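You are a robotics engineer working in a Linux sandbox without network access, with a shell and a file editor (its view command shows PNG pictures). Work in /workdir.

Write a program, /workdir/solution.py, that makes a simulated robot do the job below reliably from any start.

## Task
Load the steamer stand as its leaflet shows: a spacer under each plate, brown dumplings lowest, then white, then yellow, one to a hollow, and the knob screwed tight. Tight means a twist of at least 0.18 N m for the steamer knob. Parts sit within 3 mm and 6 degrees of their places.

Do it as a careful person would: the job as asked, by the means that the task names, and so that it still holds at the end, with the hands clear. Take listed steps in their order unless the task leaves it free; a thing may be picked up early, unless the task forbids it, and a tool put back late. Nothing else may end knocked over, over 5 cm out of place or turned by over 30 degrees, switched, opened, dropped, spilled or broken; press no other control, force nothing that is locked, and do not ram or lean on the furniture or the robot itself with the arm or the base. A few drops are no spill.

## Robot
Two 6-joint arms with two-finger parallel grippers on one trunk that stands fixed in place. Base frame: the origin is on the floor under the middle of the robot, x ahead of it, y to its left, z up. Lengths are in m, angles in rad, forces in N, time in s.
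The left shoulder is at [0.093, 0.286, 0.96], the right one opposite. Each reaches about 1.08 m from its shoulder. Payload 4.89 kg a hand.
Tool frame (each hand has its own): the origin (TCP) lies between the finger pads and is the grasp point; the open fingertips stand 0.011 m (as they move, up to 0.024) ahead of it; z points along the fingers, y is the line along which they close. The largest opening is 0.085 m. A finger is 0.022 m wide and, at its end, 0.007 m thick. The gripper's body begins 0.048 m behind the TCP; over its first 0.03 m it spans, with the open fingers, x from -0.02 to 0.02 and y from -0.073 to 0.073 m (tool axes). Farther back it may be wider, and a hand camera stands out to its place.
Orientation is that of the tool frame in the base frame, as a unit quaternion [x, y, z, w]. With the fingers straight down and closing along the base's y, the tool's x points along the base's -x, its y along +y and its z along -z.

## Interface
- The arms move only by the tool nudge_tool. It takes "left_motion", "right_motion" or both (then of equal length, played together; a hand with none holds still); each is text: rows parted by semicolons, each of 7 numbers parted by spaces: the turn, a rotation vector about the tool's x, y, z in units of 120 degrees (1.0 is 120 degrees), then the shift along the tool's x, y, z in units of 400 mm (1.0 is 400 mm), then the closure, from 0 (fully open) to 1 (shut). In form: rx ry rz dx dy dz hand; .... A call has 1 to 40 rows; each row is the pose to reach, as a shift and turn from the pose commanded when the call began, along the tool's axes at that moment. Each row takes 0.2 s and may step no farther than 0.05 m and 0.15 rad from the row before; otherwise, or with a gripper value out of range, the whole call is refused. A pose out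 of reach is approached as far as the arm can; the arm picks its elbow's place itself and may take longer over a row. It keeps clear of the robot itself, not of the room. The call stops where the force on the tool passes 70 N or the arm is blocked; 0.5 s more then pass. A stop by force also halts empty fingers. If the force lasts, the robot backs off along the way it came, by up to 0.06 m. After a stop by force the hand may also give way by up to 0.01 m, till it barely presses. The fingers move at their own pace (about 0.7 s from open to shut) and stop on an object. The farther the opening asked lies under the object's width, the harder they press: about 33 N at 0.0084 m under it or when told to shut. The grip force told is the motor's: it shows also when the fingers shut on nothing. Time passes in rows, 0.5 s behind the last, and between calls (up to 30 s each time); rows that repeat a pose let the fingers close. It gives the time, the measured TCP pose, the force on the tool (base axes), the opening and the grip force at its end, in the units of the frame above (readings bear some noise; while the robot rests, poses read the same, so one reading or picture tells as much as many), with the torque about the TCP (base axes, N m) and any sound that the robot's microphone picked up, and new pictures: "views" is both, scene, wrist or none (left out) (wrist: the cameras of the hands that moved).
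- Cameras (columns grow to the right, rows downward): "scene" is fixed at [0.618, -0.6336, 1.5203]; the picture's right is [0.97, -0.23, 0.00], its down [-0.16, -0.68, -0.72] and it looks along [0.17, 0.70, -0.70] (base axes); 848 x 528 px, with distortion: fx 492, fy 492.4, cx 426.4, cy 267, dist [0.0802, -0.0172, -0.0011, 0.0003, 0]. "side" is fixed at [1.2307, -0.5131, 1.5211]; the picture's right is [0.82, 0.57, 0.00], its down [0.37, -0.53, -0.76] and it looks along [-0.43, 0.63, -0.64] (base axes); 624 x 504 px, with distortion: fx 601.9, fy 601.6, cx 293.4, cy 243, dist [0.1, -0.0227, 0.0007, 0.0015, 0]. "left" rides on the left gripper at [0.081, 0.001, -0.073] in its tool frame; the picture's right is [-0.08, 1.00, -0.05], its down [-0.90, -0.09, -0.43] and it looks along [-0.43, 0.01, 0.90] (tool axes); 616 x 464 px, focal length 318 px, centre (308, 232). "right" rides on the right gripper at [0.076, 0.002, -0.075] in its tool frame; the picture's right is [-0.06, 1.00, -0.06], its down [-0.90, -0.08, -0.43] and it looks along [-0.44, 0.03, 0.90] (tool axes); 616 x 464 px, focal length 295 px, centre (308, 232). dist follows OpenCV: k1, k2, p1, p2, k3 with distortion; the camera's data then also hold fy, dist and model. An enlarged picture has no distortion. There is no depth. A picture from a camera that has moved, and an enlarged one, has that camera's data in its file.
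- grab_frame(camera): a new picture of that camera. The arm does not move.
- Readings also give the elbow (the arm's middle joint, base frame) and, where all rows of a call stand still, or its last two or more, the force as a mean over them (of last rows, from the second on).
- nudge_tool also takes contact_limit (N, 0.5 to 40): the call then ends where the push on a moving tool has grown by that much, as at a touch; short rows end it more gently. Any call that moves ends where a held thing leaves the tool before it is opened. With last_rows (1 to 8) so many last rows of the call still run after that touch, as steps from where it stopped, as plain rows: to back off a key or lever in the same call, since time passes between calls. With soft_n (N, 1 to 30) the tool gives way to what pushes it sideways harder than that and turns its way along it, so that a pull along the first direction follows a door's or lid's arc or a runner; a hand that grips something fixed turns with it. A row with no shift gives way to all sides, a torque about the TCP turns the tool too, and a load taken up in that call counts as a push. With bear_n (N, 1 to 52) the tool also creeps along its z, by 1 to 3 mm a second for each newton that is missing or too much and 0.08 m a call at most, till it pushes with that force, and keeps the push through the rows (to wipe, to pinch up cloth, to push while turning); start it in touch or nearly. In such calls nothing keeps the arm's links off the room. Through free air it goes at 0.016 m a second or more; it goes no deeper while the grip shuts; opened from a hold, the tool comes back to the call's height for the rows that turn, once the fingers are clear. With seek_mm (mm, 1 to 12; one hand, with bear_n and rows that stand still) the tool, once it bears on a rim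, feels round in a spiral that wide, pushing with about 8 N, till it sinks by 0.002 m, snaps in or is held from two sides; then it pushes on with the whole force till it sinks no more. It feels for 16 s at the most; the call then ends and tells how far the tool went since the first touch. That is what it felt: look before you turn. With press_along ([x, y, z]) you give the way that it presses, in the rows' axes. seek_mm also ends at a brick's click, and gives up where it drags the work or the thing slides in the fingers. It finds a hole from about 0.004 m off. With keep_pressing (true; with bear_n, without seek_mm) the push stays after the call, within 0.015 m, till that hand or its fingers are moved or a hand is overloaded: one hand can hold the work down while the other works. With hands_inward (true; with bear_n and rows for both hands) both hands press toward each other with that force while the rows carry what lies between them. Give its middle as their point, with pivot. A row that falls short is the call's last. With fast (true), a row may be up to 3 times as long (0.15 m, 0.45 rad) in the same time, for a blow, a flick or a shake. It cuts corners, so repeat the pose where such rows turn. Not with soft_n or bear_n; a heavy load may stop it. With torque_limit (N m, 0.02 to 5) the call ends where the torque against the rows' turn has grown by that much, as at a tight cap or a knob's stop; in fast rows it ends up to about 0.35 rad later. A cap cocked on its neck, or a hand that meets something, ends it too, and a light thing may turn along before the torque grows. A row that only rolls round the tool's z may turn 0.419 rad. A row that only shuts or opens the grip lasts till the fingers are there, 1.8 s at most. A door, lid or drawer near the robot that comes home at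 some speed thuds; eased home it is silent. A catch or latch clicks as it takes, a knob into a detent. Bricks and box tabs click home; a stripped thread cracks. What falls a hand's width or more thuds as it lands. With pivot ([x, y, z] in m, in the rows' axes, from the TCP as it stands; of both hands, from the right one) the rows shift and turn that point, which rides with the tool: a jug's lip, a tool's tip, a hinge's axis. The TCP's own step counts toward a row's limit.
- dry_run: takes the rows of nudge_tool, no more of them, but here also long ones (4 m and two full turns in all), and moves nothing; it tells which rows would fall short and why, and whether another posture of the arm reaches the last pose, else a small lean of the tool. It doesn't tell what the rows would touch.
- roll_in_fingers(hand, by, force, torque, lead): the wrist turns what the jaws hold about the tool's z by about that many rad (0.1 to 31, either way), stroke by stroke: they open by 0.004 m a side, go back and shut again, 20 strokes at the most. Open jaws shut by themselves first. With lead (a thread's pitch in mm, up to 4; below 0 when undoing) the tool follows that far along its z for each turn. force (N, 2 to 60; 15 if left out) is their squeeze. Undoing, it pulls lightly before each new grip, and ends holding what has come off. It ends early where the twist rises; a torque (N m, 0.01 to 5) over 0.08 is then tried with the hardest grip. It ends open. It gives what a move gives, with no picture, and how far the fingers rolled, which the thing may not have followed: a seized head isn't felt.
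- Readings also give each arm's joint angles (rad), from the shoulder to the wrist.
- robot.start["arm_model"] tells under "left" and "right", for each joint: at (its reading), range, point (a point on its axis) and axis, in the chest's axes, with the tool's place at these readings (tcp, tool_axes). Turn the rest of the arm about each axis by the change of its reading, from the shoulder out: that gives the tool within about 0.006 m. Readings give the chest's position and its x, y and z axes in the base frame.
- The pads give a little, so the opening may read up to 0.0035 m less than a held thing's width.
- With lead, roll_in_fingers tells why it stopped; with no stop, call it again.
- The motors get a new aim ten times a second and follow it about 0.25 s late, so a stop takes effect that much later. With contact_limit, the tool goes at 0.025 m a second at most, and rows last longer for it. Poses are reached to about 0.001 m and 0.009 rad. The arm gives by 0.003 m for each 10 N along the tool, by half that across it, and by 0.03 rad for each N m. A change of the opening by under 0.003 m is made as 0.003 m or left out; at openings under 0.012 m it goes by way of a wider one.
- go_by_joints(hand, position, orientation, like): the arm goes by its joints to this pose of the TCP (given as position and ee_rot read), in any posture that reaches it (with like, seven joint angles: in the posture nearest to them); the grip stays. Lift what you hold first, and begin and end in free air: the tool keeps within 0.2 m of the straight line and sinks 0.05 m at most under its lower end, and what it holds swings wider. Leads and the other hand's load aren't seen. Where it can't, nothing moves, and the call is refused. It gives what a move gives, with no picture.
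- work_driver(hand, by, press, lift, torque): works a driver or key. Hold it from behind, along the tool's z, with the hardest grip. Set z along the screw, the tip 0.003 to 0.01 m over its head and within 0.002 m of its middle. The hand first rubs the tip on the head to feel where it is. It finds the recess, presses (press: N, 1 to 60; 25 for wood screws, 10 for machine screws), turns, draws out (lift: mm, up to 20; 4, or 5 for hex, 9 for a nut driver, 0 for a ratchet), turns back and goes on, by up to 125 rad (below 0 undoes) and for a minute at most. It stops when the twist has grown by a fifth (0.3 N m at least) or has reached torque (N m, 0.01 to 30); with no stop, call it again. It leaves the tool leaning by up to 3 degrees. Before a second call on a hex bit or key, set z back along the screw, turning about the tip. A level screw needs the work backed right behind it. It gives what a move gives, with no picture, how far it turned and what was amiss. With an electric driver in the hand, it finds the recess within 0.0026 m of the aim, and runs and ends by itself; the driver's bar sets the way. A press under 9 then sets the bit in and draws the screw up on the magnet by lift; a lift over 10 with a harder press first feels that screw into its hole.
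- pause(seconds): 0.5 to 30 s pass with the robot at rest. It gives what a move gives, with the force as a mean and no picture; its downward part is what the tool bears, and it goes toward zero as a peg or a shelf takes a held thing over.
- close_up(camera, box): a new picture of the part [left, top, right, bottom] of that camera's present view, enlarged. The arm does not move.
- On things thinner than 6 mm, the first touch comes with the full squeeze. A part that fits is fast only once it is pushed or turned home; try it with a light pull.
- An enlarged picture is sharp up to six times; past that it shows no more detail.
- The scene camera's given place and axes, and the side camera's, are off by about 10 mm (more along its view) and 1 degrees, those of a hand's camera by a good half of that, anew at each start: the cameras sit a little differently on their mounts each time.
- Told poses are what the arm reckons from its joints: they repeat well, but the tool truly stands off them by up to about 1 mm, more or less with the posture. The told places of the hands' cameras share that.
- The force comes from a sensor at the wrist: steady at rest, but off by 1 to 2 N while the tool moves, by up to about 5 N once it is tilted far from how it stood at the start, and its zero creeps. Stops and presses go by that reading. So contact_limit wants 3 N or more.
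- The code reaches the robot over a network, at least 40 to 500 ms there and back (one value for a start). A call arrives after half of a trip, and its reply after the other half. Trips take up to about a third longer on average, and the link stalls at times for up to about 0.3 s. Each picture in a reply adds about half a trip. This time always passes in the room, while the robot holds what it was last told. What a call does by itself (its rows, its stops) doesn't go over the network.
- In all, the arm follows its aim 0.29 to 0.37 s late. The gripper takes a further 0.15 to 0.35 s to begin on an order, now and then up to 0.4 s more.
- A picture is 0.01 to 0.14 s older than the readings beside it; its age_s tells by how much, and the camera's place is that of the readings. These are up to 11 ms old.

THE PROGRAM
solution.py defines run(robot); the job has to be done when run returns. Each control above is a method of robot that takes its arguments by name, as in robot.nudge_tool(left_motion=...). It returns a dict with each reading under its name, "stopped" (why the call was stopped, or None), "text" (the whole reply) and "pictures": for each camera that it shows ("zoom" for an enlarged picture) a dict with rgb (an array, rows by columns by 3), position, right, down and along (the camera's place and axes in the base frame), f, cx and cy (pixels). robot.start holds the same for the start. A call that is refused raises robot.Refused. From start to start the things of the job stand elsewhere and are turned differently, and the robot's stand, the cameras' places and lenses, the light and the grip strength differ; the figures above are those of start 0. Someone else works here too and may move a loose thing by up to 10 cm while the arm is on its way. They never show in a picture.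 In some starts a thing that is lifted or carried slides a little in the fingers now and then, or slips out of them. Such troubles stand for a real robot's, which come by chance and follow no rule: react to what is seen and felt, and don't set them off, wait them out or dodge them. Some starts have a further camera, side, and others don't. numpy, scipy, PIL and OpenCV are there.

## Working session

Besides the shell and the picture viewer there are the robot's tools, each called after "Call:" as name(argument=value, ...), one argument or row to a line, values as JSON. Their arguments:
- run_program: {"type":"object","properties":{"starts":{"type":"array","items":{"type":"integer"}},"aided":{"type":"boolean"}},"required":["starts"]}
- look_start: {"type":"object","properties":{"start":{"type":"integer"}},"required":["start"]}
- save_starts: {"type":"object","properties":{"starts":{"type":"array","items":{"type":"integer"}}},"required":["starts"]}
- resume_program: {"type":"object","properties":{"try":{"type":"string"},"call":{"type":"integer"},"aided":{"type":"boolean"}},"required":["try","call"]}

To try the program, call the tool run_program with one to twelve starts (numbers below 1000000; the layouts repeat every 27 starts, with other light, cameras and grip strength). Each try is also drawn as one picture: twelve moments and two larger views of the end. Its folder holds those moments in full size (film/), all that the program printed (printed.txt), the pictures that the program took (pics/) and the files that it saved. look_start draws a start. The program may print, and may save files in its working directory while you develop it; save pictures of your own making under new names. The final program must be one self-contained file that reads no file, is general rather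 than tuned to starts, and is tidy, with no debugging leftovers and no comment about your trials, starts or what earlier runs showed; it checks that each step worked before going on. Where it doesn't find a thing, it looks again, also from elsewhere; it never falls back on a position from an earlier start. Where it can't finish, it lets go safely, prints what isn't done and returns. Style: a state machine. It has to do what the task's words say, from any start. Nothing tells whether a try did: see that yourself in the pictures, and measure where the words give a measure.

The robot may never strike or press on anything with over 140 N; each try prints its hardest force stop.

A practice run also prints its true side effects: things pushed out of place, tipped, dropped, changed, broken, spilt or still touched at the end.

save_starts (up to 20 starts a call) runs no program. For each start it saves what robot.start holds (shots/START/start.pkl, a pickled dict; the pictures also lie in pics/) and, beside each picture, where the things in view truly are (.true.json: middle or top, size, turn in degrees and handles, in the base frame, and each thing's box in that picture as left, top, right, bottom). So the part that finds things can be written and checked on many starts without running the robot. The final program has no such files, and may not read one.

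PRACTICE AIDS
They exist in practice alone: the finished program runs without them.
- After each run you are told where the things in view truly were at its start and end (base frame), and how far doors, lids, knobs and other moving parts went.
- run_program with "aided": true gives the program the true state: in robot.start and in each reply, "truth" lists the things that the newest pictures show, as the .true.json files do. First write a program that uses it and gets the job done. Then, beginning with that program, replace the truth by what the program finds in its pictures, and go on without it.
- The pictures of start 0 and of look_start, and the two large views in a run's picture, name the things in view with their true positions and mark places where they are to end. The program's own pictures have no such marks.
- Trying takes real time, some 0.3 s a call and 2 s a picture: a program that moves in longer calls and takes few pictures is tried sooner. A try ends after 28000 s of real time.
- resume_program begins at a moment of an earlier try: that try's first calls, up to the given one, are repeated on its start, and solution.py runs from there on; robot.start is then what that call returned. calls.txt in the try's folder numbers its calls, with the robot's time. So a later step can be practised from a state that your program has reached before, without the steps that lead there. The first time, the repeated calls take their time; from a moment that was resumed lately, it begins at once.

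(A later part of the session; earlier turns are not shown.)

```bash
cd /workdir/dev && cat src/15_shapes.py src/30_fit.py
```

```text
# ---------------------------------------------------------------- the things of the job

STEEL = (0.5, 0.17, -0.04)


def tones(logs):
    """Brightness, red over green and green over blue, of colours given as logarithms against the table's."""
    return np.stack([logs.mean(-1), logs[..., 0] - logs[..., 1], logs[..., 1] - logs[..., 2]], -1)


def likeness(logs, tone):
    """How well the colours match the tone, from 0 to 1."""
    spread = np.r_[0.4, 0.07 + 0.16 * np.abs(np.subtract(tone, STEEL)[1:])]
    return np.exp(-0.5 * norm((tones(logs) - tone) / spread) ** 2)


class Shape:
    """A solid of revolution about z, given in mm at its nominal size.

    pieces: convex profiles of (radius, height); rings: creases (x, y, z, radius, slopes of the normals of
    the faces that show them, in degrees); detail: how closely real things follow the profiles;
    grips: how high over its foot the fingertips may end, best first; width: across it there;
    tone: its colour, roughly;
    clear: the share of its outline that close-ups show at least, if it is there.
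    """
    CELL = 0.25 * MM

    def __init__(self, name, pieces, grips, width, clear, rings=(), detail=0.12, tone=STEEL, soft=False):
        self.name, self.clear, self.tone, self.soft, self.detail = name, clear, tone, soft, detail * MM
        self.grips, self.width = np.array(grips) * MM, width * MM
        profiles = [np.array(piece) * MM for piece in pieces]
        self.radius, self.height = np.concatenate(profiles).max(0)
        self.waist = np.mean([z for r, z in np.concatenate(profiles) if r > 0.95 * self.radius])
        circle = heading(np.linspace(0, 2 * np.pi, 72, endpoint=False))
        self.pieces = [np.concatenate([r * circle + z * UP for r, z in profile]) for profile in profiles]
        self.rings = [((r * circle + (x, y, z)) * MM, np.array(slopes) * DEG) for x, y, z, r, *slopes in rings]
        section = np.zeros((1200, 600), np.uint8)
        for profile in profiles:
            corners = np.concatenate([profile, profile[::-1] * (-1, 1)]) / self.CELL + (0, 200)
            cv2.fillPoly(section, [np.round(corners).astype(np.int32)], 1)
        self.section = self.CELL * (ndimage.distance_transform_edt(1 - section)
                                    - ndimage.distance_transform_edt(section) + section)


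QUARTERS = heading(np.arange(4) * 90 * DEG)
HOLLOWS = (43.7 * QUARTERS + 3 * UP) * MM
COLLAR_HEIGHT = 12.4 * MM


def tube_end(radius, z, side):
    """The creases of a chamfered tube's upper (side 1) or lower (side -1) end."""
    return [(0, 0, z - side * depth, r, *(side * np.array(slopes))) for depth, r, *slopes in
            ((0.7, radius, 0, 45), (0, radius - 0.7, 45, 90), (0, 5.1, 90), (0.7, 4.4, 90, 135))]


STAND = Shape("stand", [[(67.5, 0), (67.5, 5.5), (15.5, 12.4)], [(4, 12.4), (4, 189.3), (2.6, 190.7)]],
              grips=[150], width=8, clear=0.38,
              rings=[(0, 0, 5.5, 67.5, 0, 82), (0, 0, 12.4, 15.5, 90), (0, 0, 190.7, 2.6, 45, 90)])
SPACER = Shape("spacer", [[(9.3, 0), (10, 0.7), (10, 23.3), (9.3, 24)]],
               grips=[9], width=20, clear=0.5, rings=tube_end(10, 24, 1) + tube_end(10, 0, -1))
PLATE = Shape("plate", [[(77.2, 10.8), (78, 12), (77.2, 13)], [(11, 12.4), (11, 29.3), (10.3, 30)]],
              grips=[14.2], width=22, clear=0.38,
              rings=tube_end(11, 30, 1) + [(43.7 * x, 43.7 * y, 12.4, 25.1, 90) for x, y, _ in QUARTERS]
              + [(r * x, r * y, 12.4, 2.3, 90) for r in (50.5, 62.7) for x, y, _ in QUARTERS @ turn(45 * DEG * UP)])
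KNOB = Shape("knob", [[(9.5, 0), (9.5, 16)], [(9.5, 16), (14.5, 20.5), (15.6, 24), (15.6, 34), (13.3, 37)]],
             grips=[19, 23], width=31, clear=0.5, rings=[(0, 0, 37, 13.3, 40, 90), (0, 0, 0, 4.4, -90)],
             detail=0.35, tone=(-0.42, 0.17, -0.07))
BROWN = Shape("brown dumpling",
              [[(12, 0), (16.8, 3.3), (18.1, 8), (18.1, 13.6), (16.8, 18), (12.7, 21.2), (3, 22.2)]],
              grips=[6.5, 10.8], width=36, clear=0.66, detail=0.35, tone=(0, 0.5, 0.31), soft=True)
WHITE = Shape("white dumpling",
              [[(16.8 * np.cos(a), 14.55 + 16.8 * np.sin(a)) for a in np.arange(-60, 90, 12) * DEG]],
              grips=[8.5, 11], width=34, clear=0.6, detail=0.3, tone=(0.75, 0.18, -0.05), soft=True)
YELLOW = Shape("yellow dumpling", [[(14, 0), (16.1, 2), (17.5, 8.5), (16.9, 14), (13.9, 20.5), (1.2, 35.5)]],
               grips=[6, 7.5, 10.8], width=35.2, clear=0.55, detail=0.45, tone=(0.3, 0.33, 0.64), soft=True)
DUMPLINGS = BROWN, WHITE, YELLOW
MAY_BE_UPSIDE_DOWN = KNOB, WHITE, YELLOW


class Thing:
    """A shape at a pose; the pose's origin is the middle of its foot."""

    def __init__(self, shape, pose, scale):
        self.shape, self.pose, self.scale = shape, pose, scale

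    @property
    def height(self):
        return self.shape.height * self.scale

    @property
    def radius(self):
        return self.shape.radius * self.scale

    @property
    def width(self):
        return self.shape.width * self.scale

    @property
    def extent(self):
        return np.hypot(self.radius, self.height / 2)

    @property
    def middle(self):
        return self.pose.map(UP * self.height / 2)

    @property
    def waist(self):
        """The middle of its widest part."""
        return self.pose.map(UP * self.shape.waist * self.scale)

    @property
    def lowest(self):
        return min(self.pose.at[2], self.span(UP)[0])

    @property
    def lies(self):
        return self.pose.tilt > 25 * DEG

    @property
    def top(self):
        return self.pose.map(UP * self.height)

    def at_pose(self, pose):
        return Thing(self.shape, pose, self.scale)

    def span(self, direction):
        """Where it begins and ends along the direction."""
        along = self.pose.map(np.concatenate(self.shape.pieces) * self.scale) @ direction
        return np.array([along.min(), along.max()])

    def hull(self):
        """Points round it, down to the level of its foot."""
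        points = np.concatenate(self.shape.pieces)[::4] * self.scale
        return self.pose.map(points if self.lies else np.r_[points, level(points)])

    def pointed(self, direction):
        """Its pose, turned about its waist till its axis has that direction."""
        return self.pose.turned(swing(self.pose.axis, direction), self.waist)

    def spins(self, period, step):
        """Its pose, turned about its own axis by each step of the period."""
        return [self.pose @ Pose(np.zeros(3), turn(spin * UP)) for spin in np.arange(0, period - step / 2, step)]

    def distance(self, points):
        """From its surface to each point; negative inside."""
        local = (points - self.pose.at) @ self.pose.axes / (self.scale * Shape.CELL)
        cells = np.stack([local[..., 2] + 200.5, np.hypot(local[..., 0], local[..., 1]) + 0.5], -1)
        inside = np.clip(cells, 0, np.array(self.shape.section.shape) - 1)
        rows, columns = np.moveaxis(inside.astype(int), -1, 0)
        return self.scale * (self.shape.section[rows, columns] + 0.7 * Shape.CELL * norm(cells - inside))

    def hides(self, points, eye):
        rays, hidden = unit(eye - points), np.zeros(len(points), bool)
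        nearest = np.sum((self.middle - points) * rays, 1)
        chord = np.sqrt(np.maximum(self.extent ** 2 - norm(self.middle - points) ** 2 + nearest ** 2, 0))
        levels = (np.array([[0], [self.height]]) - (points - self.pose.at) @ self.pose.axis) / (
            rays @ self.pose.axis + 1e-9)
        enter = np.maximum(np.maximum(nearest - chord, levels.min(0)), MM)
        leave = np.min([nearest + chord, levels.max(0), norm(eye - points)], 0)
        through = leave > enter
        if through.any():
            samples = points[through] + np.linspace(enter[through], leave[through], 32)[..., None] * rays[through]
            hidden[through] = self.distance(samples).min(0) < -0.4 * MM
        return hidden

    def outline(self, picture):
        """Points on the edges that face the camera, and the edges' normals in the picture."""
        points, normals = [], []
        for corners, slopes in [(piece, ()) for piece in self.shape.pieces] + self.shape.rings:
            corners = self.pose.map(corners * self.scale)
            pixels = picture.project(corners)
            hull = cv2.convexHull(pixels.astype(np.float32), returnPoints=False)[:, 0]
            hull = np.append(hull, hull[0])
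            sides = np.diff(corners[hull], axis=0)
            run = np.append(0, np.cumsum(norm(sides)))
            count = int(160 * np.sqrt(run[-1])) + 1
            part, side = np.modf(np.interp((np.arange(count) + 0.5) * run[-1] / count, run, np.arange(len(run))))
            side, facing = side.astype(int), np.ones(count, bool)
            edge = corners[hull[side]] + part[:, None] * sides[side]
            for slope in slopes:
                face = np.cos(slope) * unit(edge - corners.mean(0)) + np.sin(slope) * self.pose.axis
                facing &= np.sum(face * unit(picture.pose.at - edge), 1) > 0.02
            points.append(edge[facing])
            normals.append(unit(np.diff(pixels[hull], axis=0)[side[facing], ::-1] * (1, -1)))
        return np.concatenate(points), np.concatenate(normals)


# ---------------------------------------------------------------- fitting shapes to pictures

POINTING_ERROR, FAR = 0.002, 0.4


def visible(points, picture, things, padding=0.0):
    """Which points the picture shows, unhidden by the things and by the fingers with that padding on their pads."""
    seen = picture.shows(points, 4)
    for arm, told, gap in picture.hands:
        to_tool = arm.calibrated(told).inverse()
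        eye = to_tool.map(picture.pose.at)
        boxes = np.concatenate([finger_boxes(opening) for opening in {gap, max(gap - 2 * padding, 0)}])
        cuts = (boxes - eye)[..., None] / (to_tool.map(points) - eye + 1e-12).T
        enter, leave = cuts.min(1).max(1), cuts.max(1).min(1)
        seen &= ~np.any((enter < leave) & (enter < 0.99) & (leave > 0), 0)
    for thing in things:
        if seen.any():
            seen[seen] = ~thing.hides(points[seen], picture.pose.at)
    return seen


def colours_of(thing, picture, others):
    """The colours that the picture shows just within the thing's outline, as logarithms against the table's."""
    points = thing.middle + 0.75 * (thing.outline(picture)[0] - thing.middle)
    columns, rows = np.round(picture.project(points[visible(points, picture, others)])).astype(int).T
    return log_colours(cv2.blur(picture.rgb, (3, 3))[rows, columns]) - picture.cast - picture.arm.table_colour


def edge_field(logs):
    """Edges as complex numbers of length up to one, at twice the angle of their normals."""
    smooth = cv2.GaussianBlur(logs, (0, 0), 0.8)
    x, y = (cv2.Sobel(smooth, -1, 1 - k, k, scale=1 / 8) for k in (0, 1))
    xx, yy, xy = (cv2.transform(product, np.ones((1, 3))) for product in (x * x, y * y, x * y))
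    return (xx - yy + 2j * xy) * (1 / (xx + yy + 0.05 ** 2))


@functools.lru_cache(24)
def shrunk_edges(picture, shrink):
    small = cv2.resize(picture.rgb, None, fx=shrink, fy=shrink, interpolation=cv2.INTER_AREA)
    return np.pad(edge_field(log_colours(small)), 1)


def freedoms(slide=0.0, rise=0.0, tip=0.0, spin=0.0, grow=0.0, axes=np.eye(3)):
    """How far a fit may move things along and about the axes, as rows of shift, turn and growth."""
    rows = np.diag(np.r_[np.ones(2) * slide, rise, np.ones(2) * tip, spin, grow])
    rows[:, :3], rows[:, 3:6] = rows[:, :3] @ axes.T, rows[:, 3:6] @ axes.T
    return rows[norm(rows) > 0]


class Fit:
    """Moves things, as one body, till their outlines lie on the edges in the pictures.

    rows: the freedoms; others: things that may hide them; starts: other poses of the first thing to begin from.
    Afterwards, thing is the first of them as fitted, and quality the share of the outlines that was found.
    A close-up from far off has two freedoms of its own, for the way that its camera points.
    """

    def __init__(self, things, pictures, rows, others=(), starts=None):
        far = [p for p in pictures if p.focal * POINTING_ERROR > 1 and norm(things[0].middle - p.pose.at) > FAR]
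        rows = np.r_[np.zeros((2 * len(far), 7)), rows]
        self.pointing = {p: np.eye(len(rows), 2, -2 * k) * p.focal * POINTING_ERROR for k, p in enumerate(far)}
        self.pictures, self.rows, self.others = pictures, rows, list(others)
        self.random, self.quality = np.random.default_rng(0), 0.0
        size = max(thing.extent for thing in things)
        sweeps = norm(rows[:, :3]) + size * (norm(rows[:, 3:6]) + rows[:, 6])
        blur, outcomes = min(sweeps.max() / 4, size / 12, 2.5 * MM), []
        for start in starts or [things[0].pose]:
            self.given = [thing.at_pose(start @ things[0].pose.inverse() @ thing.pose) for thing in things]
            self.values = np.zeros(len(rows))
            outcomes.append((self.search(blur, np.inf), self.given, self.values))
        _, self.given, self.values = max(outcomes, key=lambda outcome: outcome[0])
        density = max((picture.pixels_per_metre(things[0].middle) for picture in pictures), default=1)
        finest = max(things[0].shape.detail, 0.7 / density)
        while blur > 1.5 * finest:
            blur = max(blur / 2.2, finest)
            self.search(blur, 4.5 * blur)
        for reach in (3 * finest, 1.5 * finest):
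            self.refine(reach)
        self.things = self.moved()
        self.thing = self.things[0]

    def likelihood(self):
        """The quality, lessened where the pictures do not show the thing's colour. Steel may mirror any."""
        thing, matches = self.thing, []
        if thing.shape.tone is STEEL:
            return self.quality
        for picture in self.pictures:
            logs = colours_of(thing, picture, self.others)
            if len(logs) > 8:
                matches.append(np.median(likeness(logs, picture.arm.tones.get(thing.shape, thing.shape.tone))))
        return self.quality * min(np.median(matches or [0]) / 0.25, 1)

    def moved(self):
        change, pivot = self.values @ self.rows, self.given[0].middle
        return [Thing(thing.shape, thing.pose.turned(turn(change[3:6]), pivot).shifted(change[:3]),
                      thing.scale * (1 + change[6])) for thing in self.given]

    def outlines(self):
        """For each picture: the outline's pixels, its normals, and how the pixels follow the values."""
        things = self.moved()
        for picture in self.pictures:
            points, normals = map(np.concatenate, zip(*(thing.outline(picture) for thing in things)))
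            seen = visible(points, picture, things + self.others, things[0].shape.soft * 7 * MM)
            if seen.sum() >= 12:
                points, pixels = points[seen], picture.project(points[seen])
                flow = (self.rows[:, None, :3] + cross(self.rows[:, None, 3:6], points - things[0].middle)
                        + self.rows[:, None, 6:] * (points - things[0].pose.at))
                slopes = (picture.project(points + 1e-3 * flow) - pixels) / 1e-3
                if picture in self.pointing:
                    pixels += self.values @ self.pointing[picture]
                    slopes += self.pointing[picture][:, None]
                yield picture, picture.pixels_per_metre(points.mean(0)), pixels, normals[seen], slopes

    def search(self, blur, span):
        """A narrowing random search, which moves the outlines by about span at most, for their best
        agreement with the edges at that blur. Returns this agreement."""
        views, count = [], len(self.rows)
        stiffness = np.eye(count)
        for picture, density, pixels, normals, slopes in self.outlines():
            shrink = 0.8 ** np.clip(np.round(np.log(blur * density) / np.log(1.25)), 0, 15)
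            some = slice(None, None, len(pixels) // 200 + 1)
            views.append((shrunk_edges(picture, shrink), (pixels[some] + 0.5) * shrink + 1,
                          (normals[some] @ (1, -1j)) ** 2, slopes[:, some] * shrink))
            across = np.sum(slopes * normals, 2) / (density * span)
            stiffness += across @ across.T / (len(pixels) * len(self.pictures))
        amounts, directions = np.linalg.eigh(stiffness)
        basis = (directions / np.sqrt(amounts)).T
        trials = self.random.uniform(-1, 1, (min(50 * 2 ** count, 1200), count))
        trials[0] = 0
        for scatter in np.geomspace(0.25, 0.02, 3 + count):
            steps = trials @ basis
            scores = -0.5 * norm(self.values + steps) ** 2
            for field, pixels, normals, slopes in views:
                spots = (pixels + np.tensordot(steps, slopes, 1)).astype(int)
                rows, columns = (np.clip(spots[..., 1 - k], 0, field.shape[k] - 1) for k in (0, 1))
                scores += (field[rows, columns] @ normals).real
            best = trials[np.argsort(-scores)[:10]]
            trials = np.repeat(best, 16, 0)
            trials = np.where(self.random.random(trials.shape) < 0.3 / count,
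                              self.random.uniform(-1, 1, trials.shape),
                              trials + self.random.normal(0, scatter, trials.shape))
            trials = np.concatenate([best, trials])
        self.values = self.values + best[0] @ basis
        return scores.max() / (20 + sum(len(pixels) for _, pixels, _, _ in views))

    def refine(self, reach):
        """Draws the outlines to the nearest edges, to a fraction of a pixel."""
        parts = []
        for picture, density, pixels, normals, slopes in self.outlines():
            offsets, strengths = nearest_edges(picture, pixels, normals, max(reach * density, 1.5))
            noise = norm(np.array([0.5, 0.0004 * picture.focal, self.given[0].shape.detail * density]))
            parts.append((np.sum(slopes * normals, 2).T / noise, offsets / noise, strengths))
        if parts:
            slopes, offsets, strengths = map(np.concatenate, zip(*parts))
            step = np.zeros(len(self.values))
            for _ in range(6):
                weighted = slopes.T * 0.3 * strengths / (1 + (offsets - slopes @ step) ** 2 / 2)
                step = np.linalg.solve(weighted @ slopes + np.eye(len(step)), weighted @ offsets - self.values)
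            self.values = self.values + step
            self.quality = np.mean(strengths / (1 + (offsets - slopes @ step) ** 4 / 16))


def nearest_edges(picture, pixels, normals, reach):
    """How far along each normal the likeliest edge lies, and how clear it is, from 0 to 1."""
    stride = max(reach / 6, 1)
    steps = np.arange(-np.ceil(reach / stride) - 2, np.ceil(reach / stride) + 3) * stride
    smooth = cv2.GaussianBlur(picture.rgb.astype(np.float32) + 12, (0, 0), min(0.5 + reach / 6, 1.5) * stride)
    spots = (pixels[:, None] + steps[:, None] * normals[:, None]).astype(np.float32)
    slope = np.stack([cv2.remap(cv2.Sobel(smooth, -1, 1 - k, k, scale=stride / 8), spots, None, cv2.INTER_LINEAR)
                      for k in (0, 1)], -1) @ (1, 1j) * (normals @ (1, -1j))[:, None, None]
    slope /= np.maximum(cv2.remap(smooth, spots, None, cv2.INTER_LINEAR).mean(1, keepdims=True), 1)
    across, along = norm(slope.real), norm(slope.imag)
    before, peak, after = across[:, :-2], across[:, 1:-1], across[:, 2:]
    clear = (peak > np.maximum(before, after)) * peak ** 2 / (peak ** 2 + 4 * along[:, 1:-1] ** 2 + 0.02 ** 2)
    best = np.argmax(clear * peak ** 0.25 * np.exp(-0.5 * (steps[1:-1] / reach) ** 2), 1)
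    chosen = np.arange(len(pixels)), best
    return (steps[best + 1] + stride * np.clip(peak_offset(before[chosen], peak[chosen], after[chosen]), -1, 1),
            clear[chosen])


def find_flat(ball, pictures, others, floor):
    """The white dumpling, turned so that its flat foot is where its outlines fall short of circles.

    Where they do not tell, its height over the floor does.
    """
    grazing, weights = [], []
    for picture in pictures:
        sight, density = unit(ball.waist - picture.pose.at), picture.pixels_per_metre(ball.waist)
        spokes = heading(np.arange(0, 360, 4) * DEG) @ swing(UP, sight).T
        ring = ball.waist + 0.96 * ball.radius * spokes
        pixels = picture.project(ring)
        normals = unit(pixels - picture.project(ball.waist))
        offsets, strengths = nearest_edges(picture, pixels, normals, 2.5 * MM * density)
        weights.append(strengths ** 2 * visible(ring, picture, others))
        terms, dents = np.c_[normals, np.ones(len(ring))], np.zeros(len(ring))
        for _ in range(12):
            weighted = terms.T * weights[-1] / (1 + (dents / np.where(dents < 0, 0.1 * MM, 0.5 * MM)) ** 2)
            circle = terms @ np.linalg.solve(weighted @ terms + 0.1 * np.eye(3), weighted @ offsets)
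            dents = (offsets - circle) / density
        limb = ball.waist + (ball.radius + dents[:, None]) * spokes
        grazing.append(limb + np.arange(-10, 11)[:, None, None] * MM * sight)

    def misfit(thing):
        misses = np.abs(thing.distance(np.concatenate(grazing, 1)).min(0)) / MM
        height = abs(thing.lowest - floor + thing.lies * 0.7 * MM) / MM
        return np.concatenate(weights) @ np.minimum(misses, 1) ** 2 + min(height, 2) ** 2 + 0.5 * thing.pose.tilt

    return min((ball.at_pose(ball.pointed(direction)) for direction in all_directions(800)), key=misfit)
```

```bash
cd /workdir/dev && cat src/40_over.py
```

```text
# ---------------------------------------------------------------- finding things on the table

class Overview:
    """Several pictures laid over each other as seen from above."""

    def __init__(self, pictures, table):
        self.pictures, self.table, self.grid = pictures, table, Grid(1.5 * MM)
        self.layers, self.table_colours = [], []
        for picture in pictures:
            ground = picture.on_level(pixel_grid(picture)[2::4, 2::4], table)
            nearness = np.exp(-(norm(ground - picture.pose.at) / 0.45) ** 3)
            weight = nearness * visible(ground.reshape(-1, 3), picture, []).reshape(nearness.shape)
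            weight = cv2.resize(cv2.erode(weight, np.ones((5, 5)), borderValue=0), picture.rgb.shape[1::-1])
            logs = log_colours(picture.rgb)
            self.table_colours.append(np.median(logs[table_mask(picture, table)], 0))
            self.layers.append(np.dstack([logs - self.table_colours[-1], weight]).astype(np.float32))

    def table_colour(self, arm):
        return np.median([colour for colour, p in zip(self.table_colours, self.pictures) if p.arm is arm], 0)

    @functools.lru_cache(4)
    def blend(self, height, feature=lambda logs: logs):
        """The weighted mean of a feature of the pictures, on the level so high over the table."""
        total, weights = 0, 0.01
        for picture, layer in zip(self.pictures, self.layers):
            flat = self.grid.from_above(picture, layer, self.table + height)
            total += np.atleast_3d(feature(flat[..., :3])) * flat[..., 3:]
            weights += flat[..., 3:]
        return np.squeeze(total / weights)

    def ring_votes(self, edges, radius):
        """How well a circle of that radius about each cell lies on the edges."""
        steps = np.arange(-np.ceil(radius / self.grid.cell) - 3, np.ceil(radius / self.grid.cell) + 4)
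        offsets = steps + 1j * steps[:, None]
        ring = np.exp(-(np.abs(offsets) - radius / self.grid.cell) ** 2)
        kernel = ring / ring.sum() * np.exp(2j * np.angle(offsets))
        return sum(cv2.filter2D(part(edges).copy(), -1, part(kernel).copy()) for part in (np.real, np.imag))

    def peaks(self, votes, apart, count):
        """The places of the best cells, best first."""
        best = votes >= ndimage.maximum_filter(votes, 2 * int(apart / self.grid.cell) + 1)
        return self.grid.places()[best][np.argsort(-votes[best])[:count]]

    def nearest_pictures(self, point, things):
        showing = [picture for picture in self.pictures if visible(point[None], picture, things)[0]]
        return sorted(showing, key=lambda picture: norm(picture.pose.at - point))[:5]

    def scale(self):
        """The size of the set against its nominal one, by the rims of the plates."""
        rims = self.blend(12 * MM, edge_field)
        sizes = np.arange(0.85, 1.15, 0.014)
        votes = (self.ring_votes(rims, size * PLATE.radius) for size in sizes)
        return sizes[np.argmax([v[self.grid.index(self.peaks(v, 0.06, 3))].sum() for v in votes])]

    def votes(self, shape, scale, lift=0.0, fallen=False):
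        """How much each cell looks like the middle of such a thing, so high over the table."""
        height, *radii = MM * scale * np.array({
            STAND: (4, 67.5), PLATE: (12, 78), SPACER: (10, 11) if fallen else (24, 10, 4.6),
            KNOB: (15 if fallen else 28, 15.2)}.get(shape, (16, 17.6)))
        edges = self.blend(lift + height, edge_field)
        votes = np.mean([self.ring_votes(edges, radius) for radius in radii], 0)
        if fallen or shape.tone is not STEEL:
            colours = self.blend(lift + height)
            if shape is KNOB:
                colours = colours - cv2.GaussianBlur(np.minimum(colours.mean(2), 0.2), (0, 0), 25)[..., None]
            spot, about = (cv2.GaussianBlur(likeness(colours, shape.tone), (0, 0), share * radii[0] / self.grid.cell)
                           for share in (0.35, 1.5))
            votes += 0.9 * (spot - about)
        return votes

    def rough_dumplings(self, scale):
        """The twelve likeliest dumplings, told apart by their rank in green over blue."""
        places = self.peaks(np.max([self.votes(shape, scale) for shape in DUMPLINGS], 0), WHITE.radius, 12)
        colours = cv2.blur(self.blend(16 * MM * scale), (7, 7))[self.grid.index(places)]
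        return [Thing((WHITE, BROWN, YELLOW)[rank // 4], Pose((*places[k], self.table + LEAF_HEIGHT)), scale)
                for rank, k in enumerate(np.argsort(tones(colours)[:, 2]))]

    def tones_seen(self, arm, things):
        """The tone that each shape among the things has in that arm's camera."""
        samples = {}
        for thing, picture in itertools.product(things, self.pictures):
            if picture.arm is arm and picture.shows(thing.middle, 10):
                logs = colours_of(thing, picture, [other for other in things if other is not thing])
                samples.setdefault(thing.shape, []).extend(tones(logs))
        return {shape: np.median(values, 0) for shape, values in samples.items() if len(values) > 200}

    def surfaces(self):
        """Where the table lies bare, and where the tray's leaf is."""
        def bare(logs):
            hue = cv2.blur(np.diff(logs), (3, 3))
            return (norm(hue) < 0.105) & (logs.mean(2) < 0.6)

        def leaf(logs):
            return tones(logs) @ (0, -1.5, 1) > 0.25

        tray = np.zeros(self.grid.size[::-1], np.uint8)
        green = largest_patch(self.blend(4 * MM, leaf) > 0.5)
        if green.any():
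            corners = cv2.boxPoints(cv2.minAreaRect(cv2.findNonZero(green.astype(np.uint8))))
            cv2.fillConvexPoly(tray, np.round(corners).astype(np.int32), 1)
        return largest_patch(self.blend(0, bare) > 0.4), tray > 0


def largest_patch(mask):
    labels, count = ndimage.label(cv2.medianBlur(mask.astype(np.uint8), 5))
    return labels == 1 + np.argmax(np.bincount(labels.ravel())[1:]) if count else labels > 0


LOADING_ORDER = [shape for dumpling in DUMPLINGS for shape in (SPACER, PLATE, *[dumpling] * 4)] + [KNOB]
LEAF_HEIGHT, TRAY_HEIGHT, TRAY_BORDER = 4 * MM, 9 * MM, 24 * MM
CLEARLY_SEEN, SEEN = 0.47, 0.33
SEAT_TOLERANCE = 2.6 * MM


def all_directions(count):
    return [np.sqrt(1 - z * z) * heading(2.4 * k) + z * UP for k, z in enumerate(np.linspace(1, -1, count))]


class Bench:
    """What is known of the table: the stand with what is on it (stack), and the loose things.

    doubtful: the loose things of which it is not sure how they lie.
    """

    def __init__(self, table):
        self.table, self.scale, self.stack, self.loose, self.doubtful = table, None, [], [], set()
        self.grid = self.relief = self.room = None

    @property
    def stand(self):
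        return self.stack[0]

    @property
    def crown(self):
        """The highest plate on the stand, or the stand itself."""
        return [thing for thing in self.stack if thing.shape in (STAND, PLATE)][-1]

    def things(self, without=()):
        return [thing for thing in self.stack + self.loose if thing not in without]

    def is_on_stand(self, thing):
        return norm(level(thing.middle - self.stand.middle)) < self.crown.radius

    def is_on_rod(self, thing):
        return norm(level(thing.middle - self.stand.middle)) < 5 * MM

    def still_to_load(self):
        shapes = list(LOADING_ORDER)
        for thing in self.stack[1:]:
            shapes.remove(thing.shape)
        return shapes

    def seats(self):
        """Where the foot of the next thing may go."""
        if self.still_to_load()[0].soft:
            return [seat for seat in self.crown.pose.map(HOLLOWS * self.scale)
                    if all(norm(thing.pose.at - seat) > 10 * MM for thing in self.stack)]
        height = COLLAR_HEIGHT * self.scale + sum(t.height for t in self.stack if t.shape in (SPACER, PLATE))
        return [self.stand.pose.at + height * UP]

    def next_seated(self):
        return [Thing(self.still_to_load()[0], Pose(seat, self.crown.pose.axes), self.scale) for seat in self.seats()]

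    def take_stock(self, pictures, expected=()):
        """Adds to the stack what the pictures show on the next seats, up to the knob.

        A white dumpling counts only where one is expected, since one that fell there may be any way up.
        """
        while len(self.still_to_load()) > 1:
            for guess in self.next_seated():
                quality, seen = self.identify(guess, pictures, 2 * MM)
                if any(norm(thing.middle - guess.middle) < 10 * MM for thing in expected):
                    quality += 0.1
                elif guess.shape is WHITE:
                    continue
                if quality > guess.shape.clear and norm(seen.pose.at - guess.pose.at) < SEAT_TOLERANCE:
                    self.stack.append(seen if seen.shape.soft else seen.at_pose(Pose(guess.pose.at, seen.pose.axes)))
                    break
            else:
                return

    def recount(self, pictures):
        """Takes stock, and makes sure again of the dumplings that lie open."""
        self.loose = []
        self.take_stock(pictures)
        open_ones = [thing for thing in self.stack if thing.shape.soft and thing.lowest > self.crown.lowest]
        self.stack = self.things(without=open_ones)
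        self.take_stock(pictures, open_ones)

    def knob_on_rod(self, pictures):
        """The knob as the pictures show it on the rod, however far it is screwed down; or None."""
        if self.still_to_load() != [KNOB]:
            return None
        guess = Thing(KNOB, Pose(self.seats()[0] + 4 * MM * UP), self.scale)
        fit = Fit([guess], pictures, freedoms(slide=3 * MM, rise=6 * MM), self.stack)
        return fit.thing if fit.quality > CLEARLY_SEEN else None

    def follow_stand(self, pictures, newest=()):
        """Fits the stack anew near where it was, with the newest things on it; returns whether it is there."""
        stack, rows = [*self.stack, *newest], freedoms(slide=6 * MM, spin=(self.crown.shape is PLATE) * 6 * DEG)
        fit = Fit(stack, pictures, rows, self.things(without=stack))
        if fit.quality > STAND.clear:
            for thing, seen in zip(stack, fit.things):
                thing.pose = seen.pose
        return fit.quality > STAND.clear

    def ground(self, point):
        """The height of the table or the tray's leaf under the point."""
        cell = self.grid.index(point)
        return self.table + (self.room[cell] >= 0) * min(self.relief[cell], LEAF_HEIGHT * self.scale)

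    def floor(self, point, things):
        """The lowest level at which something may rest at the point, among these things."""
        return max([self.ground(point)] + [
            thing.pose.at[2] + 3 * MM * self.scale for thing in things if thing.shape in (STAND, PLATE)
            and thing.pose.at[2] < point[2] and norm(level(point - thing.middle)) < 0.9 * thing.radius])

    def survey(self, overview):
        """Finds the things that are still to be loaded."""
        knob = self.knob_on_rod(overview.nearest_pictures(self.stand.top, []))
        self.grid, self.loose, self.doubtful = overview.grid, [knob] if knob else [], set()
        bare, leaf = overview.surfaces()
        for find, shape in itertools.product((self.find_loose, self.find_fallen), (PLATE, *DUMPLINGS, SPACER, KNOB)):
            if self.missing(shape) > 0:
                self.chart(bare, leaf)
                find(overview, shape)
        self.chart(bare, leaf)

    def chart(self, bare, leaf):
        """Maps how high the tray and what stands behind the free table rise, and how far they are."""
        def distance_to(mask):
            return self.grid.cell * cv2.distanceTransform((~mask).astype(np.uint8), cv2.DIST_L2, 5)

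        places, tray = self.grid.places(), distance_to(leaf) < TRAY_BORDER * self.scale
        known = bare | tray
        for thing in self.things():
            known |= norm(places - thing.middle[:2]) < thing.radius + 4 * MM
        known = distance_to(distance_to(known) > 0.03) > 0.03
        holes, _ = ndimage.label(~known)
        known |= np.bincount(holes.ravel())[holes] * self.grid.cell ** 2 < 0.03
        self.relief = (3 * distance_to(known) * (places[..., 0] > 0.8)
                       + self.scale * np.where(leaf, LEAF_HEIGHT, tray * TRAY_HEIGHT))
        self.room = distance_to(tray | ~known) - distance_to(known)

    def find_stand(self, overview):
        """Finds the stack anywhere on the table, be the next plate on it or not."""
        first, self.scale = not self.stack, self.scale or overview.scale()
        known = self.stack or [Thing(STAND, Pose(UP * self.table), self.scale)]
        stacks, fits = [(known, known[0] if first else self.crown)], []
        if self.still_to_load()[0] is PLATE:
            stacks += [(known + [plate], plate) for plate in self.next_seated()]
        for stack, crown in stacks:
            votes = overview.votes(crown.shape, self.scale, crown.pose.at[2] - self.table)
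            rows = freedoms(slide=6 * MM, spin=(crown.shape is PLATE) * 9 * DEG, grow=first * 0.02)
            starts = stack[0].spins(90 * DEG, (15 if crown.shape is PLATE else 90) * DEG)
            for place in overview.peaks(votes, 0.04, 3):
                shift = np.r_[place - crown.pose.at[:2], 0]
                fits.append(Fit(stack, overview.nearest_pictures(crown.middle + shift, []), rows,
                                starts=[start.shifted(shift) for start in starts]))
        best = max(fits, key=lambda fit: fit.quality)
        if best.quality < SEEN:
            raise Setback("the stand is not seen")
        self.stack, self.scale = best.things[:len(known)], best.thing.scale

    def missing(self, shape):
        return self.still_to_load().count(shape) - sum(thing.shape is shape for thing in self.loose)

    def vacant(self, point):
        """Whether no known thing is at the point. Of a plate, only the hub counts."""
        return all(norm(thing.middle - point) > 0.022 if thing.shape is PLATE else thing.distance(point) > 3 * MM
                   for thing in self.things())

    def guesses(self, overview, shape, region, lift=0.0, fallen=False):
        """The thing, upright, at each vacant place of the region that looks like it; the likeliest first."""
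        votes = overview.votes(shape, self.scale, lift, fallen) * region
        for place in overview.peaks(votes, shape.radius, 50):
            guess = Thing(shape, Pose((*place, self.ground(place) + lift)), self.scale)
            if region[self.grid.index(place)] and self.vacant(guess.middle):
                yield guess

    def covered_by(self, things):
        places = self.grid.places()
        return np.any([norm(places - thing.middle[:2]) < thing.radius for thing in things], 0)

    def find_loose(self, overview, shape):
        """Adds the things of that shape which are clearly seen to stand on the table or the tray."""
        region = (self.room > -0.02 - 1.5 * shape.radius) & ~self.covered_by(self.things())
        for guess in itertools.islice(self.guesses(overview, shape, region), self.missing(shape) + 6):
            quality, seen = self.identify(guess, overview.nearest_pictures(guess.middle, self.stack), 8 * MM)
            if quality > CLEARLY_SEEN and self.vacant(seen.middle):
                self.loose.append(seen)
            if not self.missing(shape):
                break

    def find_fallen(self, overview, shape):
        """Adds, as doubtful, whatever may be one of the missing things, however it lies on the table or the stand."""
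        on_stand, found = self.covered_by([self.crown]), []
        on_table = (self.room > -0.02 - 1.5 * shape.radius) & ~on_stand
        for region, lift in ((on_table, 0.0), (on_stand, self.crown.pose.at[2] + 8 * MM - self.table)):
            for guess in itertools.islice(self.guesses(overview, shape, region, lift, fallen=True), 5):
                found.append(self.identify_fallen(guess, overview.nearest_pictures(guess.top, self.stack)[:4]))
        for quality, seen in sorted(found, key=lambda pair: -pair[0]):
            if self.missing(shape) > -2 and quality > SEEN and self.vacant(seen.middle):
                self.loose.append(seen)
                self.doubtful.add(seen)

    def scrutinise(self, guess, pictures):
        """Tells from close-ups how surely the thing is there, and how it stands or lies."""
        others = self.things(without=[guess])
        quality, seen = self.identify_fallen(guess, pictures)
        floor = self.floor(seen.middle, others)
        if guess.shape is WHITE and quality > CLEARLY_SEEN:
            seen = find_flat(seen, pictures, others, floor)
            if seen.lies:
                return quality, seen
        standing = self.identify(guess.at_pose(Pose(level(guess.middle) + UP * floor)), pictures, 10 * MM)
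        return max((quality, seen), (standing[0] + 0.06, standing[1]), key=lambda sighting: sighting[0])

    def identify_fallen(self, guess, pictures):
        """Like identify, for a thing that may lie any way."""
        others = self.things(without=[guess])
        starts = guess.spins(90 * DEG, 15 * DEG) if guess.shape is PLATE else [
            guess.pointed(direction) for direction in [guess.pose.axis] + all_directions(40)]
        rough = Fit([guess], pictures, freedoms(10 * MM, 6 * MM, 12 * DEG, 12 * DEG), others, starts).thing
        sightings = []
        for pose in (rough.pose, rough.pointed(-rough.pose.axis)):
            if guess.shape in MAY_BE_UPSIDE_DOWN or pose.axis[2] >= 0:
                rows = freedoms(2.5 * MM, 2.5 * MM, 10 * DEG, 5 * DEG, axes=pose.axes)
                fit = Fit([rough.at_pose(pose)], pictures, rows, others)
                afloat = min(fit.thing.lowest - self.floor(fit.thing.middle, others), 3 * MM)
                sightings.append((fit.likelihood() - 0.03 * max(abs(afloat) / MM - 1, 0), fit.thing))
        return max(sightings, key=lambda sighting: sighting[0])

    def identify(self, guess, pictures, doubt):
        """Looks for the thing near the guess; returns how surely it is there, and the thing as it lies."""
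        rows = freedoms(slide=doubt, spin=(guess.shape is PLATE) * 9 * DEG)
        starts = guess.spins(90 * DEG, 15 * DEG) if guess.shape is PLATE else None
        fit = Fit([guess], pictures, rows, self.things(without=[guess]), starts)
        return fit.likelihood(), fit.thing
```

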